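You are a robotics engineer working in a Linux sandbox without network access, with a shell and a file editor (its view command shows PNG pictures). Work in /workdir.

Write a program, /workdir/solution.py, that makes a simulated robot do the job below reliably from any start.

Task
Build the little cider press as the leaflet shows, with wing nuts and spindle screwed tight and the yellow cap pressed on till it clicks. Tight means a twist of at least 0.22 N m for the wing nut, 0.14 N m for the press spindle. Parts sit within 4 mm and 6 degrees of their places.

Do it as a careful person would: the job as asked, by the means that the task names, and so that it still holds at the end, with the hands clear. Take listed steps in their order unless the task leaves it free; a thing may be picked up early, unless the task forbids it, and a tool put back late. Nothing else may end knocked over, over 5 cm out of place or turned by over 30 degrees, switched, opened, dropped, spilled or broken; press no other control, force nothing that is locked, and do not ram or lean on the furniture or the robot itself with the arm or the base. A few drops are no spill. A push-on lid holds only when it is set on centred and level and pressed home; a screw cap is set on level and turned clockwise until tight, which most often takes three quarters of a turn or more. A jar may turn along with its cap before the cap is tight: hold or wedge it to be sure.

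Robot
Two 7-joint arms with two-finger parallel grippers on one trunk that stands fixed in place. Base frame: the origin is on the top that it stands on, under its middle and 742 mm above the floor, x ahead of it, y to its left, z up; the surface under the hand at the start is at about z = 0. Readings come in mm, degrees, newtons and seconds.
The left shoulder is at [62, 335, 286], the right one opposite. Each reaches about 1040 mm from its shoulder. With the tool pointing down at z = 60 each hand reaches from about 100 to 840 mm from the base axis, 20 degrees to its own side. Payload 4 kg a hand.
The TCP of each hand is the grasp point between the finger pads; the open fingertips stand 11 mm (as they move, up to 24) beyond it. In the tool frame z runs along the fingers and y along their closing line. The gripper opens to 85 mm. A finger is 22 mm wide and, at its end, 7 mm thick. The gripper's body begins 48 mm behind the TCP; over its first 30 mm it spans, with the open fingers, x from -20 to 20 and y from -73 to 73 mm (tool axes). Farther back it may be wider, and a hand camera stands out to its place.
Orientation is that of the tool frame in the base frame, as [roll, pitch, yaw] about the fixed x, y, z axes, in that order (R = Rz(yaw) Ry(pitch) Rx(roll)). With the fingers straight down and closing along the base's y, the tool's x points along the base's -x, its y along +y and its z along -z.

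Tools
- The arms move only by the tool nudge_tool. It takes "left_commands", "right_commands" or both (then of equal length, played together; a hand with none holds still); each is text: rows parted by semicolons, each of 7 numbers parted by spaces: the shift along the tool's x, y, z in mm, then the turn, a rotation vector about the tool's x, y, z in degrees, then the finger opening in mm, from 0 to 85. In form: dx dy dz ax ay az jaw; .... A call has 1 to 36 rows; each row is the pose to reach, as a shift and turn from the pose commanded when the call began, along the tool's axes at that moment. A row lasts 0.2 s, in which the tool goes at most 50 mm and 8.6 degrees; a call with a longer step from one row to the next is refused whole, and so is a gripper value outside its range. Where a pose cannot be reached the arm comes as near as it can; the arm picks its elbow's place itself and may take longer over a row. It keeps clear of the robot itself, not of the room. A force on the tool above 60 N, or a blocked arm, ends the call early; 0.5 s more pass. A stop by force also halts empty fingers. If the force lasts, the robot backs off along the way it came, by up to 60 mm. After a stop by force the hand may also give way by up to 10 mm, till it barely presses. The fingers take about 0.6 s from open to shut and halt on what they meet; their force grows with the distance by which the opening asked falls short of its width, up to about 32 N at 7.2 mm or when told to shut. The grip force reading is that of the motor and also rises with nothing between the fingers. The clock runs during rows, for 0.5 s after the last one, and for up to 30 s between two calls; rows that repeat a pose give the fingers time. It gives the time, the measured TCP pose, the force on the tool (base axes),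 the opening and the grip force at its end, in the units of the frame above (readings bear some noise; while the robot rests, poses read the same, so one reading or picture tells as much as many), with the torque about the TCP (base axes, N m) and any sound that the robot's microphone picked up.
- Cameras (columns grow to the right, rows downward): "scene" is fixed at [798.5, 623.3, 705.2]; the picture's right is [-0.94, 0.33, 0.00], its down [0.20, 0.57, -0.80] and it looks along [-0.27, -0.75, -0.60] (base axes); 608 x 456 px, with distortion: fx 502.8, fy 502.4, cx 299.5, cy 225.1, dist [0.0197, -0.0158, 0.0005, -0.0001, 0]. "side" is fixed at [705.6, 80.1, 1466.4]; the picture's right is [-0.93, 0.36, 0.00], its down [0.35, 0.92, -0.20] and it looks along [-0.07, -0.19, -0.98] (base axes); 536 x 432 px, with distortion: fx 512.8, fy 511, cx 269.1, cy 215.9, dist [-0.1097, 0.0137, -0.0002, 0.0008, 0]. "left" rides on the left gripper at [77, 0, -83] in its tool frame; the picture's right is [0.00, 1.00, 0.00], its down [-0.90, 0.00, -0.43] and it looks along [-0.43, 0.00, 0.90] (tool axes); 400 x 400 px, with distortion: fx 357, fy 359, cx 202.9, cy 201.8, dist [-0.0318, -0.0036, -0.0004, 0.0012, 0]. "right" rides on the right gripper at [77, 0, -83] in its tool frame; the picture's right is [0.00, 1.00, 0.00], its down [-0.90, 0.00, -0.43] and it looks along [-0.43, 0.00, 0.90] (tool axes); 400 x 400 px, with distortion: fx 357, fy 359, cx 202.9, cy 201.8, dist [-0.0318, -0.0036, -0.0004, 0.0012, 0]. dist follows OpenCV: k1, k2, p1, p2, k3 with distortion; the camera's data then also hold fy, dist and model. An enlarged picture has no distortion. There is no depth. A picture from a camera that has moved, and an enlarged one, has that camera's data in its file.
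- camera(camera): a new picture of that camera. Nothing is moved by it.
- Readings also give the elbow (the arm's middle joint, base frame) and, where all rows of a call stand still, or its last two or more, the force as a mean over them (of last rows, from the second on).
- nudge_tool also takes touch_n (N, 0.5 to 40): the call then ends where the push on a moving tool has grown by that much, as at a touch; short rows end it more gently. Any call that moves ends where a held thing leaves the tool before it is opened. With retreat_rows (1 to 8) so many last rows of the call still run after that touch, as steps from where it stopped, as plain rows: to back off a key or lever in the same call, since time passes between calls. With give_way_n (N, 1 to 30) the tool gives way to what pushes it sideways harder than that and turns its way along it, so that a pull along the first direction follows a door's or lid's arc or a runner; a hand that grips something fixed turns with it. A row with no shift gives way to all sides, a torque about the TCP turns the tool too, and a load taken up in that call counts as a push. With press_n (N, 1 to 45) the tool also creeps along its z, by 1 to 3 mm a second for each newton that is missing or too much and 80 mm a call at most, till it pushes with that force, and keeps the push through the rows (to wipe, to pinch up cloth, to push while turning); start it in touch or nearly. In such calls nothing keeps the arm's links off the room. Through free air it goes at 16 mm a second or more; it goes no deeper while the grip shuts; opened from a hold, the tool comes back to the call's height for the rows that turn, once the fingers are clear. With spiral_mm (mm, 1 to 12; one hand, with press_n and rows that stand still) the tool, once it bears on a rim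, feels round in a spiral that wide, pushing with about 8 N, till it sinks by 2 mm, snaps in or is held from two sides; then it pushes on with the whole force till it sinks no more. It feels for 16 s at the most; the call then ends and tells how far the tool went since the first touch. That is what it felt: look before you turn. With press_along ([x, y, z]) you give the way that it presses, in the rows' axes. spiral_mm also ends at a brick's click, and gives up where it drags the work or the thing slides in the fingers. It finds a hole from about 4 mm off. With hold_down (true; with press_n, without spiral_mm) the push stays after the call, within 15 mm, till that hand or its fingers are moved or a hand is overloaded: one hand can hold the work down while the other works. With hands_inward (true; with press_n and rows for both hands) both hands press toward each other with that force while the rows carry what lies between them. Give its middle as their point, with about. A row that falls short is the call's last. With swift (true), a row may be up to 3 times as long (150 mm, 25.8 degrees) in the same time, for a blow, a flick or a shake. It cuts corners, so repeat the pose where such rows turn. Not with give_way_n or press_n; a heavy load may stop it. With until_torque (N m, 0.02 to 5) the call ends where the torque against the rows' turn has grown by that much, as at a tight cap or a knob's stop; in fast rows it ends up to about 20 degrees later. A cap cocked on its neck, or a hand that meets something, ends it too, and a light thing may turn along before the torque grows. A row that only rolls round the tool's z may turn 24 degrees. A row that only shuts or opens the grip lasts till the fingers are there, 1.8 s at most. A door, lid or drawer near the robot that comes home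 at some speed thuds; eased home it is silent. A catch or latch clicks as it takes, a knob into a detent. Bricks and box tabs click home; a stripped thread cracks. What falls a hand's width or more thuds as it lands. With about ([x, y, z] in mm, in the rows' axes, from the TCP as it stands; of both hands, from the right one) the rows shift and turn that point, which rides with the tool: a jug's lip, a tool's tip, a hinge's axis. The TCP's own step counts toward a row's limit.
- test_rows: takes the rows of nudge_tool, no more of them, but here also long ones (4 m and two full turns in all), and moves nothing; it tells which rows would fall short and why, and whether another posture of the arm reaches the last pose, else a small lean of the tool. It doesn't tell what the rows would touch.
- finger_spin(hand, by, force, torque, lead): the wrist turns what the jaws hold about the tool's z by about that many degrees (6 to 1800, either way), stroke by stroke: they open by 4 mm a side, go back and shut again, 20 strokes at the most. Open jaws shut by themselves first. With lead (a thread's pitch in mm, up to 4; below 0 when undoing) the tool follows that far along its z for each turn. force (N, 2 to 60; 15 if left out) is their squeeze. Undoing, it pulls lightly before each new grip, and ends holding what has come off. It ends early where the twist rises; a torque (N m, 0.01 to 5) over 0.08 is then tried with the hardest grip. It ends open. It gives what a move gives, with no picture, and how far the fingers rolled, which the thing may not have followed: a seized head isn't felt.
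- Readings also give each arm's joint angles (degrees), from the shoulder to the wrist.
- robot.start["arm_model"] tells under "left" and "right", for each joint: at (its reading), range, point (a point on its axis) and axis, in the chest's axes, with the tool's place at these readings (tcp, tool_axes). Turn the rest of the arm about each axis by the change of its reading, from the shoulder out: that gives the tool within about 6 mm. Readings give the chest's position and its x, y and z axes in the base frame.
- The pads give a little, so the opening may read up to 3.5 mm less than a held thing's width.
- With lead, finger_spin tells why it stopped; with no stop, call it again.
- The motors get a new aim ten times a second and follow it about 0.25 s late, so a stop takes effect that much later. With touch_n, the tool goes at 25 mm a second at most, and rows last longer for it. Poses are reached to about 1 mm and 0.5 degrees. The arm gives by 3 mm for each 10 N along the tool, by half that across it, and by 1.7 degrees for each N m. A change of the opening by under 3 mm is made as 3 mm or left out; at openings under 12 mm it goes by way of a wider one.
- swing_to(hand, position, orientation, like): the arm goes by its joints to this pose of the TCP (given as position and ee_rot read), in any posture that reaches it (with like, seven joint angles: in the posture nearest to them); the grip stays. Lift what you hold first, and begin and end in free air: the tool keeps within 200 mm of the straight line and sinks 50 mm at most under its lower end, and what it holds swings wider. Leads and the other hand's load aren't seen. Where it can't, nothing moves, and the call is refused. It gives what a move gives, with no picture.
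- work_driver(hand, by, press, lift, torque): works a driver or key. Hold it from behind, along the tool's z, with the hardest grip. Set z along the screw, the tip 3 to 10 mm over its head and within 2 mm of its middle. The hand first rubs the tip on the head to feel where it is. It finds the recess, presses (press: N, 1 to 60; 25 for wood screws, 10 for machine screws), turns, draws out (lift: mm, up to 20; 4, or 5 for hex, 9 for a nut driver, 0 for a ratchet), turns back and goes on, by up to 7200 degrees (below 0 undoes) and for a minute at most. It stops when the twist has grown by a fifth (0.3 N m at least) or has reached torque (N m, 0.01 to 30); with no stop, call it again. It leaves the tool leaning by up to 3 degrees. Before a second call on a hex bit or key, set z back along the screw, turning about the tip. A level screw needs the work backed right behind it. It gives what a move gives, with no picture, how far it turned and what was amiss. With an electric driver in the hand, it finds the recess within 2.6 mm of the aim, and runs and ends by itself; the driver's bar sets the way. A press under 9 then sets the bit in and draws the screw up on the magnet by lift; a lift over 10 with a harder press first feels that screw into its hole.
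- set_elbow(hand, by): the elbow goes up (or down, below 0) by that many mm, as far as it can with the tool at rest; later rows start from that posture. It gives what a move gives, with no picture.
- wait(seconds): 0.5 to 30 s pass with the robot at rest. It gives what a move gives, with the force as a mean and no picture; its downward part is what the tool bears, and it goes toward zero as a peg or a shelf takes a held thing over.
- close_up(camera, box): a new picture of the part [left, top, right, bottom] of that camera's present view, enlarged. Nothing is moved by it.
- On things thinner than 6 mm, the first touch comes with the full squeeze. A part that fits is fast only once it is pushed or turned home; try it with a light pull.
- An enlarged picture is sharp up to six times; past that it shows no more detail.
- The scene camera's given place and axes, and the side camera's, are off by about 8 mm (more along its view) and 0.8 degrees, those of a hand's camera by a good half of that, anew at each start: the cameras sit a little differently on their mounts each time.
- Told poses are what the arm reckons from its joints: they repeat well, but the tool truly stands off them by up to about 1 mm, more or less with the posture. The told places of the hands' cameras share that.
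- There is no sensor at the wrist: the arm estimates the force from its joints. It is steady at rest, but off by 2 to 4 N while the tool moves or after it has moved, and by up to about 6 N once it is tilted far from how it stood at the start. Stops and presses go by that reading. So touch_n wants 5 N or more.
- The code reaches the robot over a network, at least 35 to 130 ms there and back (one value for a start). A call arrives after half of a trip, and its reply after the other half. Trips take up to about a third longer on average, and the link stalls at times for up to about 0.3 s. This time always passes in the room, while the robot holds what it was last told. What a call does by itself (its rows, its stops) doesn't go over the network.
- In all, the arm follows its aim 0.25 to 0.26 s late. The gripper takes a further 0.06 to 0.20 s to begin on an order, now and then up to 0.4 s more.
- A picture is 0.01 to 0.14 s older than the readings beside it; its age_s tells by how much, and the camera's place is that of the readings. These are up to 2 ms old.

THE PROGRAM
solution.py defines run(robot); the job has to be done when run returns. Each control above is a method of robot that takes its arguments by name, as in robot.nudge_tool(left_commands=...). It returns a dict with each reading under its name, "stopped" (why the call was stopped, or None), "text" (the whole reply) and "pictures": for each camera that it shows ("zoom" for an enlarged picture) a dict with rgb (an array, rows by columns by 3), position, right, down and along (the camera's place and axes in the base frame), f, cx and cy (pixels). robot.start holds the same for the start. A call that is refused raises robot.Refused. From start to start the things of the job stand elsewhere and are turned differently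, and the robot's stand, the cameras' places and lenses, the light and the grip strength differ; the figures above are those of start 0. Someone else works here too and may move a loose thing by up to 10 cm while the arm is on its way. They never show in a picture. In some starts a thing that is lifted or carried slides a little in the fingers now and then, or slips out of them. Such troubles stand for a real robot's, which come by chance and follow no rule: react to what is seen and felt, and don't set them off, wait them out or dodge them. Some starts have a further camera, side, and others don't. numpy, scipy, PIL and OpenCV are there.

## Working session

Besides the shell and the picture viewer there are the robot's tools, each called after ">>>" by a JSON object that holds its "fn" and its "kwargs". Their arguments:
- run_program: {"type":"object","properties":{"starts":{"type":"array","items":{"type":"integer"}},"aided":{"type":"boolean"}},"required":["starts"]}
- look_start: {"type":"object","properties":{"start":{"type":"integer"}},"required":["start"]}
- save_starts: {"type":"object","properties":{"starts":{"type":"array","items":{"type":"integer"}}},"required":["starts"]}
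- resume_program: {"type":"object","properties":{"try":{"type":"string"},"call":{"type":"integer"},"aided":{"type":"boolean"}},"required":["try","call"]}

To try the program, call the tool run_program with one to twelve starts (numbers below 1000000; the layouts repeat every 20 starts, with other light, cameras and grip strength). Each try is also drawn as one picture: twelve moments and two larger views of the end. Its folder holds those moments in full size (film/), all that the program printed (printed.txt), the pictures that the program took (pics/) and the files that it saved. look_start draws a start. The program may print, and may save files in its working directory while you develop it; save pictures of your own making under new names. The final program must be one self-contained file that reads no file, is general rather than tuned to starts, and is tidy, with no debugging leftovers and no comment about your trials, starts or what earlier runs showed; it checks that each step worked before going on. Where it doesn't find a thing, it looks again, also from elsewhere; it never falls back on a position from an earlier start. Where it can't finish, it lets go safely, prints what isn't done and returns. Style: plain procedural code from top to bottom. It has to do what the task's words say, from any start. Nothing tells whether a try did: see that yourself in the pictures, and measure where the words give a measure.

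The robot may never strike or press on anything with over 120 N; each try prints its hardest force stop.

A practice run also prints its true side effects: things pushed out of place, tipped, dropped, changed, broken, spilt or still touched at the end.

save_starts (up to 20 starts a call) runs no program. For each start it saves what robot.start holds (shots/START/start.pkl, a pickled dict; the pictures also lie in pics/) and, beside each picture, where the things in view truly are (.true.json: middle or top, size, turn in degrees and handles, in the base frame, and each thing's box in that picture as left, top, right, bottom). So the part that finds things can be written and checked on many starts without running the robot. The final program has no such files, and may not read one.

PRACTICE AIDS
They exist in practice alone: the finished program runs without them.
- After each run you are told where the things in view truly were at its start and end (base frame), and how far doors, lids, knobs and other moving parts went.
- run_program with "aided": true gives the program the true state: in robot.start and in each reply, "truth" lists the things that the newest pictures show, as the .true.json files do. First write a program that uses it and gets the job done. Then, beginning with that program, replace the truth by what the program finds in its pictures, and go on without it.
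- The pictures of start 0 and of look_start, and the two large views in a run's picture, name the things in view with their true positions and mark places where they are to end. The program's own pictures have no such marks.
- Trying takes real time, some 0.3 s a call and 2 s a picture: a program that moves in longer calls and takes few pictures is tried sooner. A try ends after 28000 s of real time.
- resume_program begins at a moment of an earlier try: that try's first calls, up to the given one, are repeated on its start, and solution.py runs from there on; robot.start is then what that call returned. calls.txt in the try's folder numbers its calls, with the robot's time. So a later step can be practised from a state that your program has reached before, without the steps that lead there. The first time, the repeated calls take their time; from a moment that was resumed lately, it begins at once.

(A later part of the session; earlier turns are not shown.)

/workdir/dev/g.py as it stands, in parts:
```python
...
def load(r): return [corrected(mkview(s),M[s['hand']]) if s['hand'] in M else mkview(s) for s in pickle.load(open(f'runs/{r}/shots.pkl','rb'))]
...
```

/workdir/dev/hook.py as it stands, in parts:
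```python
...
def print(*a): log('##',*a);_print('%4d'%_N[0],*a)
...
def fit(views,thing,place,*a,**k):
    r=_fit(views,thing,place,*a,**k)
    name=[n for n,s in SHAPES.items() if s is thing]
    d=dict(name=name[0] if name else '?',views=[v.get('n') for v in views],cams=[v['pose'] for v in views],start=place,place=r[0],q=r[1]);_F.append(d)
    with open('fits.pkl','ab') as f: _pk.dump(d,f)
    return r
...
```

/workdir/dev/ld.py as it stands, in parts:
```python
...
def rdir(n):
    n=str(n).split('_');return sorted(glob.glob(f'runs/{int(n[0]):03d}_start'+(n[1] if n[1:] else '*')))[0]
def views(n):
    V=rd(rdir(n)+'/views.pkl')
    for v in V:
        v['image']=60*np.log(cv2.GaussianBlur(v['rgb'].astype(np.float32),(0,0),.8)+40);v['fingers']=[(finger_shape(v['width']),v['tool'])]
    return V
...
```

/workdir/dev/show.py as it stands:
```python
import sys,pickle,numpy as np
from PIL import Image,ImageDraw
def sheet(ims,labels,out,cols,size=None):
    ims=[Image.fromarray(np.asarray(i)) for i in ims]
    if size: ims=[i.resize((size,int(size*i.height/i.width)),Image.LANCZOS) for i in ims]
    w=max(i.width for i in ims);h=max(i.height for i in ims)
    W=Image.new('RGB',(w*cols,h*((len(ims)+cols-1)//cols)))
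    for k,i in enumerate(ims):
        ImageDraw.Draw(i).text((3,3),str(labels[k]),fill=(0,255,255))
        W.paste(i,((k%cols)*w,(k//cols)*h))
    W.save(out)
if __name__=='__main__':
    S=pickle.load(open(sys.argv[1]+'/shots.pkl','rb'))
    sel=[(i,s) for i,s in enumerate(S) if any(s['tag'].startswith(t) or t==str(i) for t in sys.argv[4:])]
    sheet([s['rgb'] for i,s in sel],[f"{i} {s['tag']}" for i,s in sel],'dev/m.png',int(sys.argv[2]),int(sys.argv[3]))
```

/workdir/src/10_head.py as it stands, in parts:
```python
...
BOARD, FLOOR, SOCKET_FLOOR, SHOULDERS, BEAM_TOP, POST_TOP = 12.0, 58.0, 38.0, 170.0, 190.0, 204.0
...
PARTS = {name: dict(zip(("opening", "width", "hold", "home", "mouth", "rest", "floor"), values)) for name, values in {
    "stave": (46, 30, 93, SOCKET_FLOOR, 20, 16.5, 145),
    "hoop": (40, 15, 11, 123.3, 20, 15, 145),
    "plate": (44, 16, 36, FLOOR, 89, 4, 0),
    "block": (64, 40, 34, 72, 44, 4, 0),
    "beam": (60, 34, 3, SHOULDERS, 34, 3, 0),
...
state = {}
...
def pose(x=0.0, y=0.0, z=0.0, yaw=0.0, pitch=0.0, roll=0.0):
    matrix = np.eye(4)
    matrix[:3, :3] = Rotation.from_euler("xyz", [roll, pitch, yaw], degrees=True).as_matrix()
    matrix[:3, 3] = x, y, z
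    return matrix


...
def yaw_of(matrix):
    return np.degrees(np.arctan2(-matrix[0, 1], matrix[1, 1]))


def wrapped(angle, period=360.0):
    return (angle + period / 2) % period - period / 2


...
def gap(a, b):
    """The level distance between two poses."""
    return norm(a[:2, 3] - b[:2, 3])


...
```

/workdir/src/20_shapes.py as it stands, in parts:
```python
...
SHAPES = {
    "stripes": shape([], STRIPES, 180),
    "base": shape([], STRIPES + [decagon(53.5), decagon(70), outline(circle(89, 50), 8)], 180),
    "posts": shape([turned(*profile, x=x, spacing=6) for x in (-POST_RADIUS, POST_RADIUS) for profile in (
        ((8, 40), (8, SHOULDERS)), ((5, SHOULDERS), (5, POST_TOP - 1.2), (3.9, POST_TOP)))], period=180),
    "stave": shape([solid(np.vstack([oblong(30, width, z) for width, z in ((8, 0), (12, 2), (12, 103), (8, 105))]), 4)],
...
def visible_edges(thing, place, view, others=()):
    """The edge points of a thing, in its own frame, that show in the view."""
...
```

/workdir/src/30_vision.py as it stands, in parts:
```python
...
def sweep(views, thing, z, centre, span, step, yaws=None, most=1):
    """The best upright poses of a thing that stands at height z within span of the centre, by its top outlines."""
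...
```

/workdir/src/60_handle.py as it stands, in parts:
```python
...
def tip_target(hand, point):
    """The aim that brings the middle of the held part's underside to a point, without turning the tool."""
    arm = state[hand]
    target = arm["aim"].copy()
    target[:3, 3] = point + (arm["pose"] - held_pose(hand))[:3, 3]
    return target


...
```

```bash
cd /workdir; cat src/50_find.py src/60_handle.py
```

```text
# ---------------------------------------------------------------- finding the press

def redness(rgb):
    red, green, blue = np.moveaxis(rgb.astype(np.float32) + 12, 2, 0)
    return (red > 1.9 * green) & (green < 1.35 * blue)


def press_guesses():
    """Places where the fixed cameras show something like the press's red base, the likeliest first."""
    guesses = []
    for name in ("scene", "side"):
        if name in state["robot"].start["pictures"]:
            picture = state["robot"].camera(camera=name)["pictures"][name]
            lens = np.array([[picture["f"], 0, picture["cx"]], [0, picture.get("fy", picture["f"]), picture["cy"]], [0, 0, 1]])
            view = make_view(dict(picture, rgb=cv2.undistort(picture["rgb"], lens, np.array(picture.get("dist", [0] * 5), float))))
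            view["slant"] = 4
            for place in sweep([view], SHAPES["base"], 0, (450, 0), 450, 3, most=4):
                ring = project(view, moved(place, np.vstack([circle(radius, FLOOR) for radius in (25, 45, 78)])))
                red = sample(redness(view["rgb"]).astype(np.float32), ring[None]).mean()
                guesses.append((match_quality([view], SHAPES["base"], place) + 0.5 * red, place))
    guesses = [place for _, place in sorted(guesses, key=lambda guess: -guess[0])]
    return guesses[:3] + [pose(450, y) for y in (0, -200, 200)]


def sight_press(hand, guess):
    """The press's pose from a look at the guessed place, or None."""
    travel(hand, viewpoint(hand, guess[:3, 3] + [0, 0, FLOOR], azimuth(hand, guess), 370, 15), 85)
    view = look(hand)
    fits = [fit([view], SHAPES["base"], place, (5, 5, 4, 0.5, 0.5, 4), (4, 3, 2))
            for place in sweep([view], SHAPES["base"], 0, guess[:2, 3], 150, 1.5, most=2)]
    place, quality = max(fits, key=lambda found: found[1])
    return pose(*place[:2, 3], 0, yaw_of(place)) if quality > 0.3 else None


def calibrate(hand, press):
    """Fits the camera's mount and the press's pose, as this arm reckons it, to views of the floor's stripes."""
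    arm, views = state[hand], []
    floor, middle = press[:3, 3] + [0, 0, FLOOR], azimuth(hand, press)
    for turn, side in ((-90, 1), (-30, -1), (30, 1), (90, -1)):
        travel(hand, downward(*press[:2, 3], 262, middle + turn) @ pose(y=55 * side), 85)
        views.append(look(hand, floor, 75))
    glide(hand, downward(*press[:2, 3], 262, middle + 90))
    for turn in (90, 30, -30, -90):
        glide(hand, downward(*press[:2, 3], 170, middle + turn))
        views.append(look(hand, floor, 65))
    lift(hand, 90)
    spread = np.array([4, 4, 4, 0.5, 0.5, 0.5, 20, 20, 10])

    def placed(values):
        values = values * spread
        return arm["told mount"] @ twist(values[:6]), press @ pose(values[6], values[7], 0, values[8])

    def errors(values):
        mount, place = placed(values)
        return np.concatenate([misfit(dict(view, pose=view["tool"] @ mount), place, found) / 0.3
                               for view, found in zip(views, matches)] + [values])

    matches = []
    for view in views:
        rough = sweep([view], SHAPES["base"], 0, press[:2, 3], 14, 0.7, yaw_of(press) + np.arange(-3, 3.1, 1))[0]
        matches.append(edge_matches(view, SHAPES["stripes"], fit([view], SHAPES["stripes"], rough, (2, 2, 5, 0.5, 0.5, 1), (1.2, 0.8))[0], 0.6))
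    values = np.zeros(9)
    for _ in range(3):
        values = least_squares(errors, values, loss="soft_l1").x
        arm["mount"], arm["press"] = placed(values)
        for view in views:
            view["pose"] = view["tool"] @ arm["mount"]
        matches = [edge_matches(view, SHAPES["stripes"], arm["press"], 0.7) for view in views]
    return match_quality(views, SHAPES["stripes"], arm["press"]) > 0.5


def find_press():
    for hand in HANDS:
        park(hand)
    for guess in press_guesses():
        first = use(nearest_hand(guess))
        press = sight_press(first, guess)
        if press is not None and calibrate(first, press):
            second = use(HANDS[1 - HANDS.index(first)])
            if calibrate(second, state[first]["press"]) or calibrate(second, state[first]["press"]):
                state["built"].append(("posts", np.eye(4)))
                return
    raise Trouble("the press's base was not found")


# ---------------------------------------------------------------- finding the parts

def standing(hand):
    """What has been built so far, as pairs of shape and pose."""
    return [(SHAPES[name], state[hand]["press"] @ place) for name, place in state["built"]]


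def survey(shift=0.0):
    """Looks over the table on both sides of the press, shift mm farther out than usual."""
    press, views = state["left"]["press"], []
    outward = np.sign(press[:2, 1] @ press[:2, 3])
    stations = [press @ pose(along, outward * (60 + shift), BOARD) for along in (-340, -120, 120, 340)]
    for hand in sorted(HANDS, key=lambda hand: norm(state[hand]["pose"][:3, 3] - PARK[hand]) < 10):
        for station in (station for station in stations if nearest_hand(station) == hand):
            for turn in (-30, 30):
                tool = viewpoint(hand, station[:3, 3], azimuth(hand, station) + turn, 430, 15)
                if strain(hand, tool) < 1000:
                    travel(use(hand), tool, 85)
                    views.append(look(hand))
    state.update(survey=views, found={})


def spot(views, name, centre, span, most):
    """Places on the table where the views show the part, the clearest first."""
    thing, press = SHAPES[name], state["left"]["press"]
    step = np.clip(thing["radius"] / 25, 1.5, 3) if name != "stave" else 1.5
    places = [place for place in sweep(views, thing, BOARD, centre, span, step, most=most) if gap(place, press) > 100]
    fits = sorted((fit(views, thing, place, (3, 3, 0.1, 0.1, 0.1, 6 * bool(thing["period"])), (3, 2)) for place in places),
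                  key=lambda found: -found[1])
    result = []
    for place, quality in fits:
        if quality > max(0.28, 0.65 * fits[0][1]) and all(gap(place, other) > 20 for other in result):
            result.append(pose(*place[:2, 3], BOARD, yaw_of(place)))
    return result


def places_of(name):
    """Where the last survey shows such parts, less those that have been visited since."""
    if name not in state["found"]:
        state["found"][name] = spot(state["survey"], name, state["left"]["press"][:2, 3], 540, 80 if name == "stave" else 8)
    return state["found"][name]


def inspect(hand, name, guess):
    """The exact pose of a part from a close look at where it should be, or None."""
    thing = SHAPES[name]
    view = look(hand, moved(guess, thing["middle"]), thing["radius"] + 12)
    yaws = yaw_of(guess) + np.arange(-30, 31, 5) if thing["period"] else [yaw_of(guess)]
    starts = [guess] + sweep([view], thing, guess[2, 3], guess[:2, 3], 14, 0.7, yaws, most=2)
    place, quality = max((fit([view], thing, start, (3, 3, 0.1, 0.1, 0.1, 4 * bool(thing["period"]))) for start in starts),
                         key=lambda found: found[1])
    return pose(*place[:2, 3], guess[2, 3], yaw_of(place)) if quality > 0.45 else None


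def search_near(hand, name, place):
    """Looks from two sides for a part that is no longer at its place."""
    views = []
    for turn in (-35, 35):
        travel(hand, viewpoint(hand, place[:3, 3], azimuth(hand, place) + turn, 380, 18), 85)
        views.append(look(hand))
    return spot(views, name, place[:2, 3], 150, 30 if name == "stave" else 6)
# ---------------------------------------------------------------- taking and placing

def grip_of(name, yaw, lean=0.0, side=1):
    """The tool's pose in the part's frame, with the camera on the side that yaw points to."""
    part = PARTS[name]
    pads = downward(0, 0, part["hold"] + 5 + 11 * abs(np.sin(np.radians(lean))), yaw)
    return pads @ pose(0, side * HOOP_RADIUS * (name == "hoop"), 0, pitch=lean) @ pose(z=5 - fingertips(part["width"]))


def grips_of(name):
    """The ways to hold a part, each with a cost for leaning."""
    period = SHAPES[name]["period"] or 30
    yaws = np.arange(0, 360, period) + (90 if name == "stave" else 0)
    leans = (0,) if name in ("stave", "hoop", "plate", "beam") else (0, -8, 8, -16, 16, -24, 24)
    return [(grip_of(name, yaw, lean, side), abs(lean) / 3)
            for yaw in yaws for lean in leans for side in ((1, -1) if name == "hoop" else (1,))]


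def crowding(tool, hand_outline, points):
    return max(0.0, 12 - clearance(hand_outline, tool, points)) if len(points) else 0.0


def edge_points(things):
    return np.vstack([np.zeros((0, 3))] + [moved(place, thing["edges"][:, :3]) for thing, place in things])


def best_goal(hand, name, grip, goals):
    """The cost and the pose of the goal, of several that look alike, that suits the grip best."""
    outline, posts = hand_shape(PARTS[name]["width"] + 8), edge_points(standing(hand)[:1])
    options = []
    for goal in (state[hand]["press"] @ goal for goal in goals):
        tool = goal @ grip
        camera_inside = (tool[:2, 0] @ (tool - state[hand]["press"])[:2, 3]) < 0
        cost = max(strain(hand, tool), strain(hand, raised(tool, PARTS[name]["mouth"] + 25))) + 1.5 * (not camera_inside)
        options.append((cost + (crowding(tool, outline, posts) if cost < 1000 else 0), goal))
    return min(options, key=lambda option: option[0])


def plan(name, place, goals, failed):
    """The hand and the grip that suit both the part's place and its goal, unlike the tool poses that failed."""
    others = [(SHAPES[other], spot) for other, spots in state["found"].items() for spot in spots if gap(spot, place) > 15]
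    near = edge_points(others + standing("left"))
    near, outline = near[norm(near[:, :2] - place[:2, 3], axis=1) < 200], hand_shape(PARTS[name]["opening"])
    options = []
    for hand in HANDS:
        for grip, cost in grips_of(name):
            tool = place @ grip
            cost += max(strain(hand, tool), strain(hand, raised(tool, 75)))
            cost += 20 * sum(np.abs(six_of(inv(tool) @ other)).max() < 25 for other in failed)
            if cost < 1000:
                cost += 2 * (norm(state[hand]["pose"][:3, 3] - PARK[hand]) < 10) + crowding(tool, outline, near)
                options.append((cost + best_goal(hand, name, grip, goals)[0], hand, grip))
    cost, hand, grip = min(options, key=lambda option: option[0], default=(1000, None, None))
    if cost >= 1000:
        raise Trouble(f"the {name} is out of reach")
    return hand, grip


def held_pose(hand):
    return state[hand]["pose"] @ inv(state[hand]["grip"])


def holds(hand, name):
    return -4 < state[hand]["width"] - PARTS[name]["width"] < 3


def take(name, goals, failed):
    """Finds a part and lifts it. Gives the hand that holds it."""
    part, rise = PARTS[name], SHAPES[name]["height"] - PARTS[name]["hold"]
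    for shift in (0, 80, -120):
        if places_of(name):
            break
        survey(shift)
    else:
        raise Trouble(f"no {name} is to be seen")
    guess = places_of(name).pop(0)
    hand, grip = plan(name, guess, goals, failed)
    arm = state[use(hand)]
    travel(hand, raised(guess @ grip, rise + 45), part["opening"])
    place = inspect(hand, name, guess)
    if place is None:
        state["found"][name] = search_near(hand, name, guess) + places_of(name)
        raise Trouble(f"the {name} is not where it was seen")
    place = place @ pose(yaw=round(wrapped(yaw_of(guess) - yaw_of(place)) / 90) * 90)
    glide(hand, raised(place @ grip, rise + 8))
    if feel(hand, place @ grip):
        set_jaw(hand, 0)
    if arm["jaw"] > 0 or not holds(hand, name):
        failed.append(place @ grip)
        let_go(hand, part["opening"], rise + 45)
        places_of(name).insert(0, place)
        raise Trouble(f"the {name} was not gripped")
    centred = inv(arm["pose"]) @ place
    centred[1, 3] = inv(grip)[1, 3]
    arm.update(load=name, grip=inv(centred), source=place)
    lift(hand, 55)
    return hand


def measure_hold(hand):
    """Finds from a picture how the part lies in the fingers now. Gives the view."""
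    arm, name = state[hand], state[hand]["load"]
    if not holds(hand, name):
        raise Trouble(f"the {name} has left the fingers")
    thing = SHAPES[name]
    view = look(hand, moved(held_pose(hand), thing["middle"]), thing["radius"] + 12)
    tool, others, pads = view["tool"], standing(hand), pose(z=fingertips(arm["width"]) - 6)
    expected = tool @ inv(arm["grip"])
    edges = visible_edges(thing, expected, view, others)
    slides = np.array([tool @ pads @ pose(x, 0, z, pitch=pitch) @ inv(pads) @ inv(arm["grip"])
                       for x in np.arange(-8, 8.1, 1) for z in np.arange(-6, 14.1, 1) for pitch in np.arange(-24, 24.1, 2)])
    ranks = np.argsort(-agreement(view, slides, edges[::1 + len(edges) // 120], 2.0).mean(axis=1))
    pivot = arm["grip"] @ pads
    place, quality = fit([view], thing, expected, (1, 0.7, 0.15, 0.5, 0.7, 0.7 * bool(thing["period"])), others=others, pivot=pivot)
    slid, merit = max((fit([view], thing, start, (3, 0.7, 3, 1, 4, 2 * bool(thing["period"])), others=others, pivot=pivot)
                       for start in [expected, *slides[ranks[:40:8]]]), key=lambda found: found[1])
    if merit > quality + 0.12:
        place, quality = slid, merit
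    if quality < 0.3:
        raise Trouble(f"the {name} lies askew in the fingers")
    arm["grip"] = inv(place) @ tool
    return view


def tip_target(hand, point):
    """The aim that brings the middle of the held part's underside to a point, without turning the tool."""
    arm = state[hand]
    target = arm["aim"].copy()
    target[:3, 3] = point + (arm["pose"] - held_pose(hand))[:3, 3]
    return target


def insert(hand, goal):
    """Lowers the held part into its place, as far as the fingers can follow it."""
    arm, name = state[hand], state[hand]["load"]
    part = PARTS[name]
    travel(hand, raised(goal @ arm["grip"], part["mouth"] + 9))
    for x, y in ((0, 0), (0, 0), (0, 0.8), (0, -0.8), (1.2, 0), (-1.2, 0), (0, 1.6), (0, -1.6), (2.4, 0), (-2.4, 0)):
        for _ in range(3):
            view = measure_hold(hand)
            turn = six_of(inv(goal) @ held_pose(hand))[3:]
            if norm(turn) > 0.8:
                glide(hand, raised(goal @ arm["grip"], part["mouth"] + 9))
            if norm(turn) < 3:
                break
        spot = goal[:3, 3] + arm["pose"][:3, :2] @ [x, y] * [1, 1, 0]
        if name == "stave":
            others = standing(hand) + [(SHAPES[name], held_pose(hand))]
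            seen, quality = fit([view], SHAPES["stripes"], arm["press"], (1, 1, 0, 0, 0, 0.1), (1.2, 0.8), others)
            spot += (seen @ inv(arm["press"]) @ goal - goal)[:3, 3] * (quality > 0.6)
        tips = goal @ arm["grip"] @ pose(z=fingertips(arm["width"]))
        depth = max(-3.0, part["floor"] - tips[2, 3] + 11 * abs(tips[2, 0]))
        glide(hand, tip_target(hand, spot + [0, 0, part["mouth"] + 4]))
        feel(hand, tip_target(hand, spot + [0, 0, depth]), 7)
        if not holds(hand, name):
            raise Trouble(f"the {name} has left the fingers")
        if held_pose(hand)[2, 3] - goal[2, 3] < max(part["rest"], min(depth + 1, part["mouth"] - 3)):
            return
        lift(hand, goal[2, 3] + part["mouth"] + 9 - held_pose(hand)[2, 3])
    raise Trouble(f"the {name} does not go in")


def let_go(hand, opening, height):
    arm = state[hand]
    set_jaw(hand, opening)
    arm["load"] = None
    lift(hand, height)


def put_back(hand):
    """Sets a part that is still held down where it was taken from."""
    arm, name = state[hand], state[hand]["load"]
    if name and arm["width"] > 2:
        travel(hand, raised(arm["source"] @ arm["grip"], 50))
        feel(hand, raised(arm["source"] @ arm["grip"], -4))
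        let_go(hand, PARTS[name]["opening"], 60)
        places_of(name).insert(0, arm["source"])
    elif name:
        let_go(hand, 85, 30)
        state["found"][name] = []


def locate(hand, name, goal, low, high, radius=None):
    """The pose of a part that has been let go between two heights above its goal, or None."""
    thing, others = SHAPES[name], standing(hand)
    middle = moved(goal, thing["middle"]) + [0, 0, (low + high) / 2 + thing["height"] / 5]
    view = look(hand, middle, radius or thing["radius"] + 10)
    edges = visible_edges(thing, goal, view, others)
    yaws = np.arange(0, thing["period"], 4) if name in ("nut", "spindle") else [0]
    starts = []
    for yaw in yaws:
        stack = np.array([raised(goal, z) @ pose(yaw=yaw) for z in np.arange(low, high + 0.1, 0.7)])
        scores = agreement(view, stack, visible_edges(thing, stack[0], view, others), 1.5).mean(axis=1)
        starts += [(scores[k], stack[k]) for k in np.argsort(-scores)[:2]]
    starts = [start for _, start in sorted(starts, key=lambda start: -start[0])[:6]] + [goal]
    loose = 1.5 if name in ("hoop", "plate", "block") else 0.4
    place, quality = max((fit([view], thing, start, (loose, loose, 2, 1, 1, 3 * bool(thing["period"])), others=others)
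                          for start in starts), key=lambda found: found[1])
    return place if quality > 0.35 else None
```

```bash
cd /workdir; cat src/70_steps.py; cat dev/build.py dev/hook.py dev/ld.py dev/sv.py dev/t2.py
```

```text
# ---------------------------------------------------------------- screwing and pressing

def roll(hand, angle, jaw, **options):
    """Turns the tool about its own axis, clockwise from above."""
    start, count = state[hand]["aim"], int(abs(angle) / 23) + 1
    return send(hand, [start @ pose(yaw=angle * (k + 1) / count) for k in range(count)], jaw, **options)


def tighten(hand, idle, twist_wanted, samples):
    """Turns on in small steps while the wrist's twist is read. Tells whether it rose to what is wanted."""
    readings = []
    while len(readings) < 24 and wrist_turn(hand, state[hand]["aim"]) > -170:
        start = state[hand]["aim"]
        send(hand, [start @ pose(yaw=2)] + [start @ pose(yaw=4)] * 3)
        readings.append(state[hand]["torque"][2] - idle)
        if len(readings) >= samples and np.mean(readings[-samples:]) >= twist_wanted or readings[-1] > 0.85:
            return True
    return False


def screw_down(name, home):
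    """Screws a nut or the spindle, which sits at the start of its thread, down in half turns till it is tight."""
    lead, opening, alarm, twist_wanted, samples = (1.5, 62, 0.35, 0.5, 3) if name == "nut" else (1.75, 46, 0.28, 0.24, 6)
    hand = use(nearest_hand(state["left"]["press"] @ home))
    arm = state[hand]
    goal = arm["press"] @ home
    idle, tight = [], False
    for _ in range(4):
        travel(hand, downward(*goal[:2, 3], goal[2, 3] + SHAPES[name]["height"] + 60, azimuth(hand, goal) + 60), opening)
        place = locate(hand, name, goal, -1, 12)
        if place is None or gap(place, goal) > 2.5:
            raise Trouble(f"the {name} is not on its thread")
        height = place[2, 3] - goal[2, 3]
        if tight and height < 1.2:
            return inv(arm["press"]) @ place
        tools = [pose(*place[:3, 3], yaw_of(place)) @ grip_of(name, yaw) for yaw in np.arange(0, 360, SHAPES[name]["period"])]
        tool = min(tools, key=lambda tool: abs(wrist_turn(hand, tool) - 30))
        glide(hand, raised(tool, 25))
        if not feel(hand, tool):
            lift(hand, 30)
            continue
        tight = False
        for _ in range(int(2 * height / lead) + 4):
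            set_jaw(hand, 0)
            if not holds(hand, name):
                break
            angle = wrist_turn(hand, arm["aim"]) + 90
            if roll(hand, angle, 0, until_torque=alarm)["stopped"] or height - angle / 360 * lead < -0.6:
                tight = tighten(hand, np.median(idle + [0]), twist_wanted, samples)
                break
            idle.append(arm["torque"][2])
            height -= angle / 360 * lead
            set_jaw(hand, opening)
            roll(hand, -180, opening)
            glide(hand, downward(*place[:2, 3], (goal @ grip_of(name, 0))[2, 3] + max(0, height), heading(arm["aim"])))
        let_go(hand, opening, 30)
    raise Trouble(f"the {name} does not come tight")


def press_on(hand, point, most):
    """Pushes down on a point with the shut fingertips, step by step. Tells whether something clicked."""
    arm = state[hand]
    target = downward(*point[:2], point[2] + fingertips(0), heading(arm["aim"]))
    glide(hand, raised(target, 25), 0)
    glide(hand, raised(target, 8))
    idle, clicked = arm["force"][2], False
    feel(hand, raised(target, -15), 6)
    for _ in range(30):
        if clicked or arm["force"][2] - idle > most:
            break
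        start = arm["aim"]
        reply = send(hand, [raised(start, -1), *[raised(start, -2)] * 3])
        clicked = "click" in reply["text"]
        if reply["stopped"]:
            break
    lift(hand, arm["pose"][2, 3] - arm["aim"][2, 3] + 40)
    return clicked


# ---------------------------------------------------------------- the job

def set_in(name, goals):
    """Fetches a part and leaves it at one of the goals, given in the press's frame. Gives the hand and that goal."""
    failed = []
    for attempt in range(8):
        try:
            hand = take(name, goals, failed)
            goal = best_goal(hand, name, state[hand]["grip"], goals)[1]
            insert(hand, goal)
            let_go(hand, PARTS[name]["width"] + 9, SHAPES[name]["height"] - PARTS[name]["hold"] + 40)
            return hand, goal
        except Trouble as trouble:
            print(f"Trying again: {trouble}.")
            for hand in HANDS:
                put_back(hand)
    raise Trouble(f"the {name} could not be set in")


def homes(name, centre=None, yaw=0.0):
    """The poses that a part may have when it is home, in the press's frame."""
    centre = np.eye(4) if centre is None else centre
    period = {"nut": 30, "handle": 180}.get(name, SHAPES[name]["period"] or 30)
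    return [pose(*centre[:2, 3], PARTS[name]["home"], yaw + turn) for turn in np.arange(0, 360, period)]


def mount(name, goals):
    """Sets in a part that only has to be put in its place, and sees that it is home."""
    hand, goal = set_in(name, goals)
    arm, thing = state[hand], SHAPES[name]
    for _ in range(3):
        if name in ("hoop", "plate", "block", "beam"):
            travel(hand, viewpoint(hand, moved(goal, thing["middle"]), azimuth(hand, goal), 330, 20), 85)
        place = locate(hand, name, goal, -2, PARTS[name]["mouth"] / 2 + 5)
        if place is not None and place[2, 3] - goal[2, 3] < 2.8 and np.abs(six_of(inv(goal) @ place)).max() < 4:
            state["built"].append((name, inv(arm["press"]) @ pose(*place[:2, 3], goal[2, 3], yaw_of(place))))
            return state["built"][-1][1]
        print(f"The {name} is not home yet.")
    raise Trouble(f"the {name} is not home")


def build(done):
    find_press()
    survey()
    for name in PARTS:
        places_of(name)
    for count in range(10):
        socket = pose(yaw=36 * count) @ pose(STAVE_RADIUS)
        mount("stave", homes("stave", socket, 36 * count + 90))
    done.append("staves")
    mount("hoop", homes("hoop"))
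    done.append("hoop")
    plate = mount("plate", homes("plate"))
    done.append("plate")
    mount("block", homes("block", plate))
    done.append("block")
    beam = mount("beam", homes("beam"))
    done.append("beam")
    for post in (pose(-POST_RADIUS), pose(POST_RADIUS)):
        set_in("nut", homes("nut", post))
        state["top"] = 224
        state["built"].append(("nut", screw_down("nut", homes("nut", post)[0])))
    done.append("wing nuts")
    set_in("spindle", homes("spindle", beam, 2))
    state["top"] = 240
    spindle = screw_down("spindle", homes("spindle", beam)[0])
    state["built"].append(("spindle", spindle))
    done.append("spindle")
    mount("handle", homes("handle", spindle, wrapped(yaw_of(spindle), 90)))
    done.append("handle")
    hand, goal = set_in("cap", homes("cap", spindle))
    if not press_on(hand, goal[:3, 3] + [0, 0, 16.5], 48):
        raise Trouble("the cap did not click")
    done.append("cap")


def run(robot):
    begin(robot)
    done = []
    try:
        build(done)
    except (Trouble, robot.Refused) as trouble:
        print(f"Stopped: {trouble}.")
    for hand in HANDS:
        try:
            put_back(hand)
            park(hand)
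        except (Trouble, robot.Refused) as trouble:
            print(f"The {hand} hand is not parked: {trouble}.")
    missing = [step for step in ("staves", "hoop", "plate", "block", "beam", "wing nuts", "spindle", "handle", "cap") if step not in done]
    print("Not done: " + ", ".join(missing) + "." if missing else "The press is built.")
import sys,glob
parts=[open(f).read().strip('\n') for f in sorted(glob.glob('src/*.py'))]
out='\n\n\n'.join(parts)+'\n'
for f in sys.argv[1:]: out+='\n'+open('dev/'+f+'.py').read()
open('solution.py','w').write(out);compile(out,'s','exec');print(len(out.splitlines()),'lines')

# ---- dev hook
import pickle as _pk, time as _tm, sys as _sys, traceback as _tb
np.set_printoptions(suppress=True,precision=2,linewidth=250)
_V=[];_T0=_tm.time();_N=[0,0.0];_LOG=open('log.txt','w',buffering=1)
_print=print
def log(*a): _print('%4d %6.1f'%tuple(_N),*a,file=_LOG)
def print(*a): log('##',*a);_print('%4d'%_N[0],*a)
def P6(m): return None if m is None else np.r_[m[:3,3],Rotation.from_matrix(m[:3,:3]).as_euler('xyz',degrees=True)[::-1]].round(2)
_look=look
def look(hand,*a,**k):
    v=_look(hand,*a,**k);v['n']=len(_V);v['hand']=hand;v['width']=state[hand]['width'];_V.append(v['n']);v['by']=_sys._getframe(1).f_code.co_name
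    with open('views.pkl','ab') as f: _pk.dump({k:v[k] for k in('pose','tool','f','centre','rgb','n','hand','width','by')},f)
    return v
_fit=fit;_F=[]
def fit(views,thing,place,*a,**k):
    r=_fit(views,thing,place,*a,**k)
    name=[n for n,s in SHAPES.items() if s is thing]
    d=dict(name=name[0] if name else '?',views=[v.get('n') for v in views],cams=[v['pose'] for v in views],start=place,place=r[0],q=r[1]);_F.append(d)
    with open('fits.pkl','ab') as f: _pk.dump(d,f)
    return r
_send=send
def send(hand,poses,jaw=None,**o):
    r=_send(hand,poses,jaw,**o);a=state[hand];e=six_of(inv(poses[-1])@a['pose'])
    extra={k:v for k,v in r.items() if not k.startswith(('left','right','chest','text','time','stopped','pictures')) or 'short' in k}
    who=_sys._getframe(1).f_code.co_name
    if r['stopped'] or np.abs(e).max()>2.5 or extra or who in('tighten','press_on') or (a['load'] and abs(a['width']-PARTS[a['load']]['width'])>2.5 and a['jaw']==0):
        log('  send',who,hand,len(poses),o,P6(a['pose']),'e',e,'F',a['force'],'T',a['torque'],'w',a['width'],(r['stopped'] or '')[:90],extra or '', a['joints'] if np.abs(e).max()>2.5 and not r['stopped'] else '')
    return r
def _wrap(name,fmt):
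    f=globals()[name]
    def g(*a,**k):
        n=len(_F);pre=state[a[0]].get('grip') if a and a[0] in HANDS else None
        r=f(*a,**k);log(name,fmt(a,r,_F[n:],pre));return r
    globals()[name]=g
_q=lambda F:'v%s q'%(F[-1]['views'] if F else '')+' '.join('%.2f'%f['q'] for f in F[:9])
_wrap('inspect',lambda a,r,F,p:f"{a[0]} {a[1]} {P6(r)} d {None if r is None else six_of(inv(a[2])@r)} {_q(F)}")
_wrap('measure_hold',lambda a,r,F,p:f"{a[0]} {state[a[0]]['load']} w {state[a[0]]['width']} d {six_of(p@inv(state[a[0]]['grip']) if 0 else inv(p)@state[a[0]]['grip'])} free {six_of(inv(p)@inv(max(F[1:],key=lambda f:f['q'])['place'])@r['tool'])} {_q(F)}")
_wrap('locate',lambda a,r,F,p:f"{a[0]} {a[1]} {None if r is None else six_of(inv(a[2])@r)} {_q(F)}")
_wrap('spot',lambda a,r,F,p:f"{a[1]} {[(p[:2,3].round().astype(int).tolist(),round(yaw_of(p)%180)) for p in r]} q {sorted([round(float(f['q']),2) for f in F])[::-1][:14]}")
_wrap('plan',lambda a,r,F,p:f"{a[0]} {r[0]} {P6(a[1]@r[1])}")
_wrap('calibrate',lambda a,r,F,p:f"{a[0]} {r} {P6(state[a[0]]['press'])} {six_of(inv(state[a[0]]['told mount'])@state[a[0]]['mount'])}")
_wrap('insert',lambda a,r,F,p:f"{a[0]} at {six_of(inv(a[1])@held_pose(a[0]))}")
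_wrap('tighten',lambda a,r,F,p:f"{a} {r}")
def dump_state(name='state.pkl'):
    st={k:v for k,v in state.items() if k!='robot'}
    st['survey']=[{k:v for k,v in w.items() if isinstance(k,str)} for w in st['survey']]
    _pk.dump(st,open(name,'wb'))
def load_state(robot,path):
    state.update(_pk.load(open(path,'rb')));state['robot']=_R(robot)
    note(robot.wait(seconds=.5))
    for h in HANDS: state[h]['aim']=state[h]['pose']
class _R:
    def __init__(s,r): s.r=r;s.start=r.start;s.Refused=r.Refused
    def __getattr__(s,n):
        def f(*a,**k):
            x=getattr(s.r,n)(*a,**k);_N[0]+=1;_N[1]=x.get('time_s',_N[1]);return x
        return f
_set_in=set_in
def set_in(name,goals):
    log('=====',name,'real %.0f'%(_tm.time()-_T0))
    if name!='stave' or len(state['built'])==1: dump_state('state_%d.pkl'%_N[0])
    return _set_in(name,goals)
_run=run
def run(robot):
    _run(_R(robot));log('end real %.0f'%(_tm.time()-_T0));dump_state()
import pickle,sys,glob,numpy as np,time
exec('\n'.join(open(f).read() for f in sorted(glob.glob('src/*.py'))))
from show import sheet
np.set_printoptions(suppress=True,precision=2,linewidth=200)
def P6(m): return np.r_[m[:3,3],Rotation.from_matrix(m[:3,:3]).as_euler('xyz',degrees=True)[::-1]].round(2)
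def rd(p):
    out=[]
    with open(p,'rb') as f:
        while 1:
            try: out.append(pickle.load(f))
            except EOFError: return out
def rdir(n):
    n=str(n).split('_');return sorted(glob.glob(f'runs/{int(n[0]):03d}_start'+(n[1] if n[1:] else '*')))[0]
def views(n):
    V=rd(rdir(n)+'/views.pkl')
    for v in V:
        v['image']=60*np.log(cv2.GaussianBlur(v['rgb'].astype(np.float32),(0,0),.8)+40);v['fingers']=[(finger_shape(v['width']),v['tool'])]
    return V
def draw(v,thing,P,im=None,col=(0,255,255),k=1,others=()):
    if im is None: im=cv2.resize(v['rgb'],None,fx=k,fy=k,interpolation=cv2.INTER_CUBIC)
    E=visible_edges(thing,P,v,others)
    for p in project(v,moved(P,E[:,:3])): cv2.circle(im,tuple(np.round(((p+.5)*k-.5)*16).astype(int).tolist()),12,col,-1,cv2.LINE_AA,4)
    return im
# sv.py RUN cols size n n n-m ... : views with the last fits drawn
from ld import *
V=views(sys.argv[1]);F=rd(rdir(sys.argv[1])+'/fits.pkl') if glob.glob(rdir(sys.argv[1])+'/fits.pkl') else []
ids=[]
for a in sys.argv[4:]:
    if a=='raw': F=[];continue
    a=a.split('-');ids+=range(int(a[0]),min(len(V),int(a[-1])+1))
ims=[];lab=[]
for i in ids:
    v=V[i];im=v['rgb'].copy();l=str(i);best={}
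    for f in F:
        if i in f['views'] and (f['name'] not in best or len(f['views'])>len(best[f['name']]['views']) or f['q']>best[f['name']]['q']): best[f['name']]=f
    for f,c in zip(best.values(),[(0,255,255),(0,255,0),(255,0,255),(255,255,0)]*5):
        if f['name'] in SHAPES: draw(dict(v,pose=f['cams'][f['views'].index(i)]),SHAPES[f['name']],f['place'],im,c);l+=' %s %.2f'%(f['name'],f['q'])
    ims.append(im);lab.append(l)
sheet(ims,lab,'dev/m.png',int(sys.argv[2]),int(sys.argv[3]))
from ld import *
for run in sys.argv[1:]:
    V=views(run);st=pickle.load(open(rdir(run)+'/state.pkl','rb'));press=st['left']['press']
    W=V[9:13]+V[21:25];P=pose(*press[:2,3],BOARD,wrapped(yaw_of(press)-90,180)+90)
    for name,most,step in(('stave',20,1.5),('hoop',2,3),('plate',3,3),('block',3,2.5),('beam',3,3),('nut',4,1.5),('spindle',3,1.5),('handle',3,2),('cap',3,1.5)):
        t=time.time();thing=SHAPES[name];res=[]
        for c in sweep(W,thing,BOARD,(P@pose(0,-60))[:2,3],470,step,most=most):
            r=thing['period']>0
            res.append(fit(W,thing,c,(3,3,.5,.2,.2,6*r),(3,2)))
        print(name,round(time.time()-t,1),[((inv(P)@p)[:2,3].round().astype(int).tolist(),round((yaw_of(p)-yaw_of(P))%180),round(float(q),2)) for p,q in res])
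```

```bash
cd /workdir; cat > dev/t3.py <<'E'
from ld import *
for run in sys.argv[1].split(','):
    V=views(run);st=pickle.load(open(rdir(run)+'/state.pkl','rb'));press=st['left']['press']
    W=V[9:13]+V[21:25];state['left']=st['left']
    for name in sys.argv[2:] or PARTS:
        t=time.time()
        thing=SHAPES[name]
        for step in (1.5,2,3):
            t=time.time()
            c=[p for p in sweep(W,thing,BOARD,press[:2,3],540,step,most=12) if gap(p,press)>100]
            res=sorted([fit(W,thing,p,(3,3,.1,.1,.1,6*bool(thing['period'])),(3,2))+(k,) for k,p in enumerate(c)],key=lambda r:-r[1])
            print(run,name,step,round(time.time()-t,1),[(p[:2,3].round().astype(int).tolist(),round(yaw_of(p)%180),round(float(q),2),k) for p,q,k in res[:4]])
E
python3 dev/t3.py 8_0,8_5 handle; python3 dev/sv.py 8_5 4 380 raw 9-12 21-24
```

```text
8_0 handle 1.5 10.7 [([515, 114], 90, 0.72, 0), ([212, 203], 0, 0.44, 9), ([782, 115], 178, 0.35, 1), ([782, -366], 177, 0.34, 4)]
8_0 handle 2 5.2 [([515, 114], 90, 0.73, 1), ([783, 115], 179, 0.36, 0), ([781, -401], 175, 0.3, 10), ([783, 92], 0, 0.29, 7)]
8_0 handle 3 1.9 [([782, 115], 178, 0.34, 1), ([782, -40], 7, 0.3, 6), ([782, -408], 170, 0.29, 4), ([611, -26], 85, 0.29, 0)]
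8_5 handle 1.5 12.4 [([658, 213], 45, 0.73, 0), ([548, 519], 132, 0.42, 7), ([813, -10], 139, 0.34, 2), ([830, 9], 147, 0.3, 8)]
8_5 handle 2 5.0 [([658, 213], 45, 0.73, 0), ([547, 518], 133, 0.42, 8), ([813, -10], 137, 0.36, 1), ([680, 532], 37, 0.32, 5)]
8_5 handle 3 1.8 [([545, 517], 137, 0.3, 5), ([597, 477], 51, 0.27, 2), ([850, 27], 141, 0.27, 7), ([813, -9], 141, 0.27, 0)]
```

View /workdir/dev/m.png

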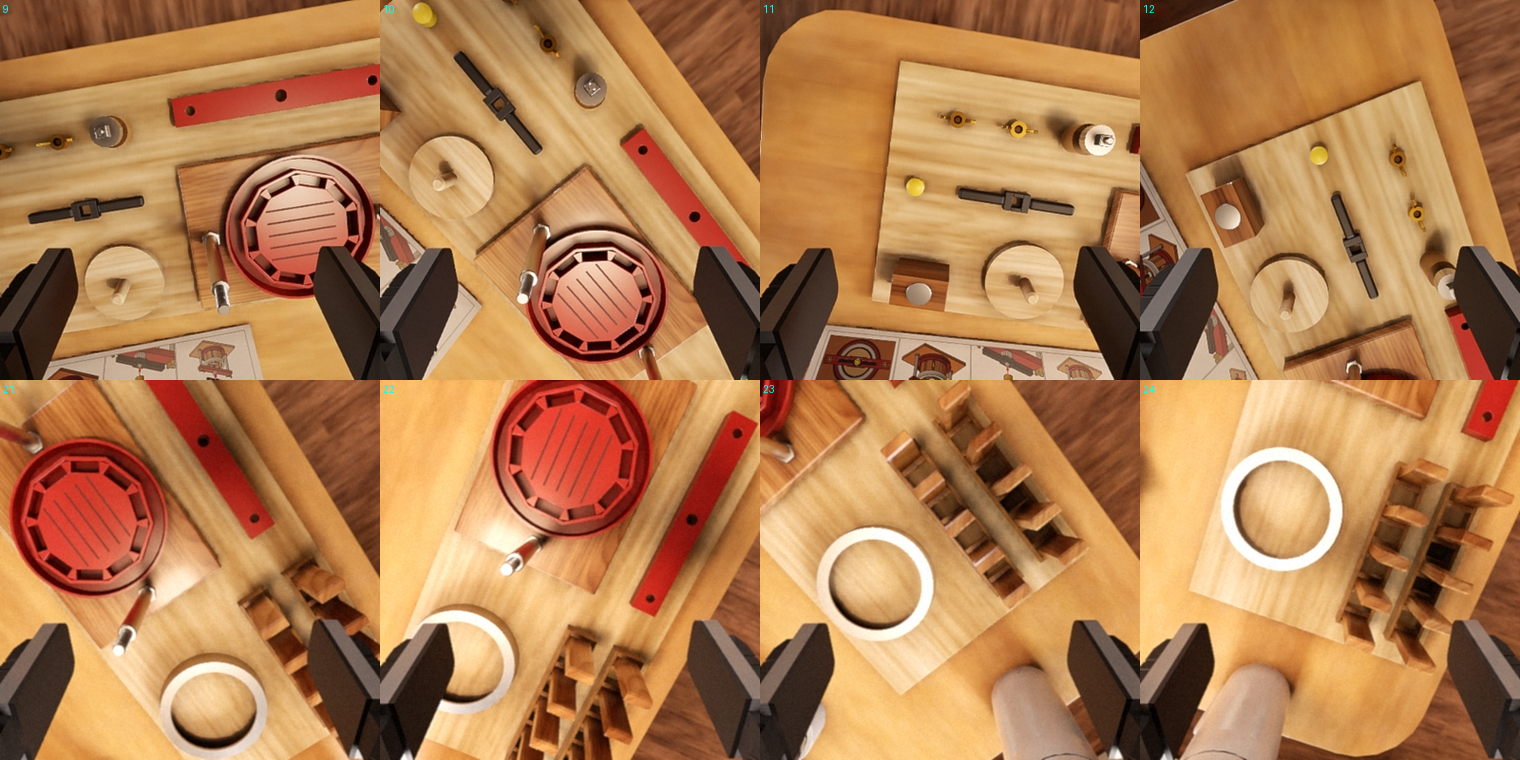

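```bash
cd /workdir; python3 - <<'E'
import re
def sub(f,a,b,c=1):
    s=open(f).read();assert a in s,(f,a);open(f,'w').write(s.replace(a,b) if c==0 else s.replace(a,b,c))
sub('src/50_find.py','''    step = np.clip(thing["radius"] / 25, 1.5, 3) if name != "stave" else 1.5
''','''    step = 2.5 if name == "beam" else 1.5
''')
sub('src/60_handle.py','abs(lean) / 3)','4 * bool(lean) + abs(lean) / 4)')
sub('src/60_handle.py','''    place = place @ pose(yaw=round(wrapped(yaw_of(guess) - yaw_of(place)) / 90) * 90)
''','')
sub('src/60_handle.py','''    others = [(SHAPES[other], spot) for other, spots in state["found"].items() for spot in spots if gap(spot, place) > 15]''','''    others = [(SHAPES[other], at) for other, places in state["found"].items() for at in places if gap(at, place) > 15]''')
sub('src/60_handle.py','        spot = goal[:3, 3] + arm','        point = goal[:3, 3] + arm')
sub('src/60_handle.py','            spot += (seen','            point += (seen')
sub('src/60_handle.py','tip_target(hand, spot + [0, 0, part','tip_target(hand, point + [0, 0, part')
sub('src/60_handle.py','tip_target(hand, spot + [0, 0, depth','tip_target(hand, point + [0, 0, depth')
sub('src/60_handle.py','''    edges = visible_edges(thing, goal, view, others)
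    yaws = np.arange(0, thing''','''    yaws = np.arange(0, thing''')
sub('src/70_steps.py','for attempt in range(8)','for _ in range(8)')
E
cat > dev/ed.py <<'E'
def sub(f,a,b):
    f='src/'+f if '/' not in f else f
    s=open(f).read();assert s.count(a)==1,(f,s.count(a),a);open(f,'w').write(s.replace(a,b))
E
python3 dev/build.py hook
```

```text
1176 lines
```

>>> {"fn": "run_program", "kwargs": {"starts": [0,5]}}

```text
start 0: the program crashed; ended at 518 s after 337 calls; force stops 0; side effects: none; picture: runs/019_start0/film.png
truly, at the start (base frame, mm): oak stave middle [627.0, -530.0, 65.0], turned 90.0 degrees; oak stave middle [627.0, -484.0, 65.0], turned 90.0 degrees; oak stave middle [627.0, -438.0, 65.0], turned 90.0 degrees; oak stave middle [627.0, -392.0, 65.0], turned 90.0 degrees; oak stave middle [627.0, -346.0, 65.0], turned 90.0 degrees; oak stave middle [559.0, -530.0, 65.0], turned 90.0 degrees; oak stave middle [559.0, -484.0, 65.0], turned 90.0 degrees; oak stave middle [559.0, -438.0, 65.0], turned 90.0 degrees; oak stave middle [559.0, -392.0, 65.0], turned 90.0 degrees; oak stave middle [559.0, -346.0, 65.0], turned 90.0 degrees; steel hoop middle [430.0, -435.0, 24.0], turned 90.0 degrees; pressing plate middle [410.0, 85.0, 41.0], turned 90.0 degrees; pressing block middle [395.0, 220.0, 40.0], turned 90.0 degrees; cross beam middle [615.0, -145.0, 22.0], turned 90.0 degrees; press handle middle [515.0, 115.0, 19.0], turned 90.0 degrees; wing nut middle [605.0, 130.0, 24.0], turned 90.0 degrees
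truly, at the end (base frame, mm): oak stave middle [512.0, -127.0, 91.0], turned -162.0 degrees; oak stave middle [490.0, -97.0, 91.0], turned -126.0 degrees; oak stave middle [398.0, -164.0, 91.0], turned -162.0 degrees; oak stave middle [398.0, -127.0, 91.0], turned 162.0 degrees; oak stave middle [512.0, -164.0, 91.0], turned 162.0 degrees; oak stave middle [455.0, -205.0, 91.0], turned -90.0 degrees; oak stave middle [420.0, -194.0, 91.0], turned -126.0 degrees; oak stave middle [455.0, -85.0, 91.0], turned -90.0 degrees; oak stave middle [420.0, -97.0, 91.0], turned 126.0 degrees; oak stave middle [490.0, -193.0, 91.0], turned 126.0 degrees; steel hoop middle [455.0, -145.0, 135.0], turned 180.0 degrees; pressing plate middle [455.0, -145.0, 87.0], turned 60.0 degrees; pressing block middle [395.0, 220.0, 40.0], turned 90.0 degrees; cross beam middle [615.0, -145.0, 22.0], turned 90.0 degrees; press handle middle [515.0, 115.0, 19.0], turned 90.0 degrees; wing nut middle [605.0, 130.0, 24.0], turned 90.0 degrees
 284 Trying again: the stave is not where it was seen.
Traceback (most recent call last):
  File "solution.py", line 1176, in run
    _run(_R(robot));log('end real %.0f'%(_tm.time()-_T0));dump_state()
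    ~~~~^^^^^^^^^^^
  File "solution.py", line 1099, in run
    build(done)
    ~~~~~^^^^^^
  File "solution.py", line 1071, in build
    plate = mount("plate", homes("plate"))
  File "solution.py", line 1052, in mount
    place = locate(hand, name, goal, -2, PARTS[name]["mouth"] / 2 + 5)
  File "solution.py", line 1144, in g
    r=f(*a,**k);log(name,fmt(a,r,_F[n:],pre));return r
  File "solution.py", line 931, in locate
    scores = agreement(view, stack, visible_edges(thing, stack[0], view, others), 1.5).mean(axis=1)
             ~~~~~~~~~^^^^^^^^^^^^^^^^^^^^^^^^^^^^^^^^^^^^^^^^^^^^^^^^^^^^^^^^^^^^^^^^
  File "solution.py", line 295, in agreement
    field, nx, ny = sample(view["field", blur], pixels), normals[..., 0], normals[..., 1]
                    ~~~~~~^^^^^^^^^^^^^^^^^^^^^^^^^^^^^
  File "solution.py", line 260, in sample
    return cv2.remap(image, pixels[..., 0], pixels[..., 1], cv2.INTER_LINEAR, borderMode=cv2.BORDER_REPLICATE)
           ~~~~~~~~~^^^^^^^^^^^^^^^^^^^^^^^^^^^^^^^^^^^^^^^^^^^^^^^^^^^^^^^^^^^^^^^^^^^^^^^^^^^^^^^^^^^^^^^^^^
cv2.error: OpenCV(4.12.0) /io/opencv/modules/imgproc/src/imgwarp.cpp:1703: error: (-215:Assertion failed) !_map1.empty() in function 'remap'

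start 5: the program crashed; ended at 502 s after 335 calls; force stops 0; side effects: none; picture: runs/019_start5/film.png
truly, at the start (base frame, mm): oak stave middle [281.0, -323.0, 65.0], turned 45.0 degrees; oak stave middle [313.0, -291.0, 65.0], turned 45.0 degrees; oak stave middle [346.0, -258.0, 65.0], turned 45.0 degrees; oak stave middle [378.0, -225.0, 65.0], turned 45.0 degrees; oak stave middle [411.0, -193.0, 65.0], turned 45.0 degrees; oak stave middle [233.0, -275.0, 65.0], turned 45.0 degrees; oak stave middle [265.0, -242.0, 65.0], turned 45.0 degrees; oak stave middle [298.0, -210.0, 65.0], turned 45.0 degrees; oak stave middle [330.0, -177.0, 65.0], turned 45.0 degrees; oak stave middle [363.0, -145.0, 65.0], turned 45.0 degrees; steel hoop middle [209.0, -117.0, 24.0], turned 45.0 degrees; pressing plate middle [562.0, 265.0, 41.0], turned 45.0 degrees; pressing block middle [647.0, 371.0, 40.0], turned 45.0 degrees; cross beam middle [544.0, -42.0, 22.0], turned 45.0 degrees; press handle middle [658.0, 212.0, 19.0], turned 45.0 degrees; wing nut middle [732.0, 159.0, 24.0], turned 45.0 degrees
truly, at the end (base frame, mm): oak stave middle [441.0, 130.0, 91.0], turned 81.0 degrees; oak stave middle [389.0, 28.0, 91.0], turned 45.0 degrees; oak stave middle [491.0, 80.0, 91.0], turned 9.0 degrees; oak stave middle [378.0, 98.0, 91.0], turned -27.0 degrees; oak stave middle [422.0, 12.0, 91.0], turned 81.0 degrees; oak stave middle [474.0, 113.0, 91.0], turned 45.0 degrees; oak stave middle [459.0, 17.0, 91.0], turned 117.0 degrees; oak stave middle [485.0, 44.0, 91.0], turned 153.0 degrees; oak stave middle [404.0, 124.0, 91.0], turned 117.0 degrees; oak stave middle [372.0, 61.0, 91.0], turned 9.0 degrees; steel hoop middle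 [431.0, 72.0, 135.0], turned 89.0 degrees; pressing plate middle [431.0, 71.0, 87.0], turned -30.0 degrees; pressing block middle [647.0, 371.0, 40.0], turned 45.0 degrees; cross beam middle [544.0, -42.0, 22.0], turned 45.0 degrees; press handle middle [658.0, 212.0, 19.0], turned 45.0 degrees; wing nut middle [732.0, 159.0, 24.0], turned 45.0 degrees
 224 Trying again: the stave is not where it was seen.
 288 Trying again: the hoop was not gripped.
 298 Trying again: the hoop is not where it was seen.
Traceback (most recent call last):
  File "solution.py", line 1176, in run
    _run(_R(robot));log('end real %.0f'%(_tm.time()-_T0));dump_state()
    ~~~~^^^^^^^^^^^
  File "solution.py", line 1099, in run
    build(done)
    ~~~~~^^^^^^
  File "solution.py", line 1071, in build
    plate = mount("plate", homes("plate"))
  File "solution.py", line 1052, in mount
    place = locate(hand, name, goal, -2, PARTS[name]["mouth"] / 2 + 5)
  File "solution.py", line 1144, in g
    r=f(*a,**k);log(name,fmt(a,r,_F[n:],pre));return r
  File "solution.py", line 931, in locate
    scores = agreement(view, stack, visible_edges(thing, stack[0], view, others), 1.5).mean(axis=1)
             ~~~~~~~~~^^^^^^^^^^^^^^^^^^^^^^^^^^^^^^^^^^^^^^^^^^^^^^^^^^^^^^^^^^^^^^^^
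  File "solution.py", line 295, in agreement
    field, nx, ny = sample(view["field", blur], pixels), normals[..., 0], normals[..., 1]
                    ~~~~~~^^^^^^^^^^^^^^^^^^^^^^^^^^^^^
  File "solution.py", line 260, in sample
    return cv2.remap(image, pixels[..., 0], pixels[..., 1], cv2.INTER_LINEAR, borderMode=cv2.BORDER_REPLICATE)
           ~~~~~~~~~^^^^^^^^^^^^^^^^^^^^^^^^^^^^^^^^^^^^^^^^^^^^^^^^^^^^^^^^^^^^^^^^^^^^^^^^^^^^^^^^^^^^^^^^^^
cv2.error: OpenCV(4.12.0) /io/opencv/modules/imgproc/src/imgwarp.cpp:1703: error: (-215:Assertion failed) !_map1.empty() in function 'remap'
```

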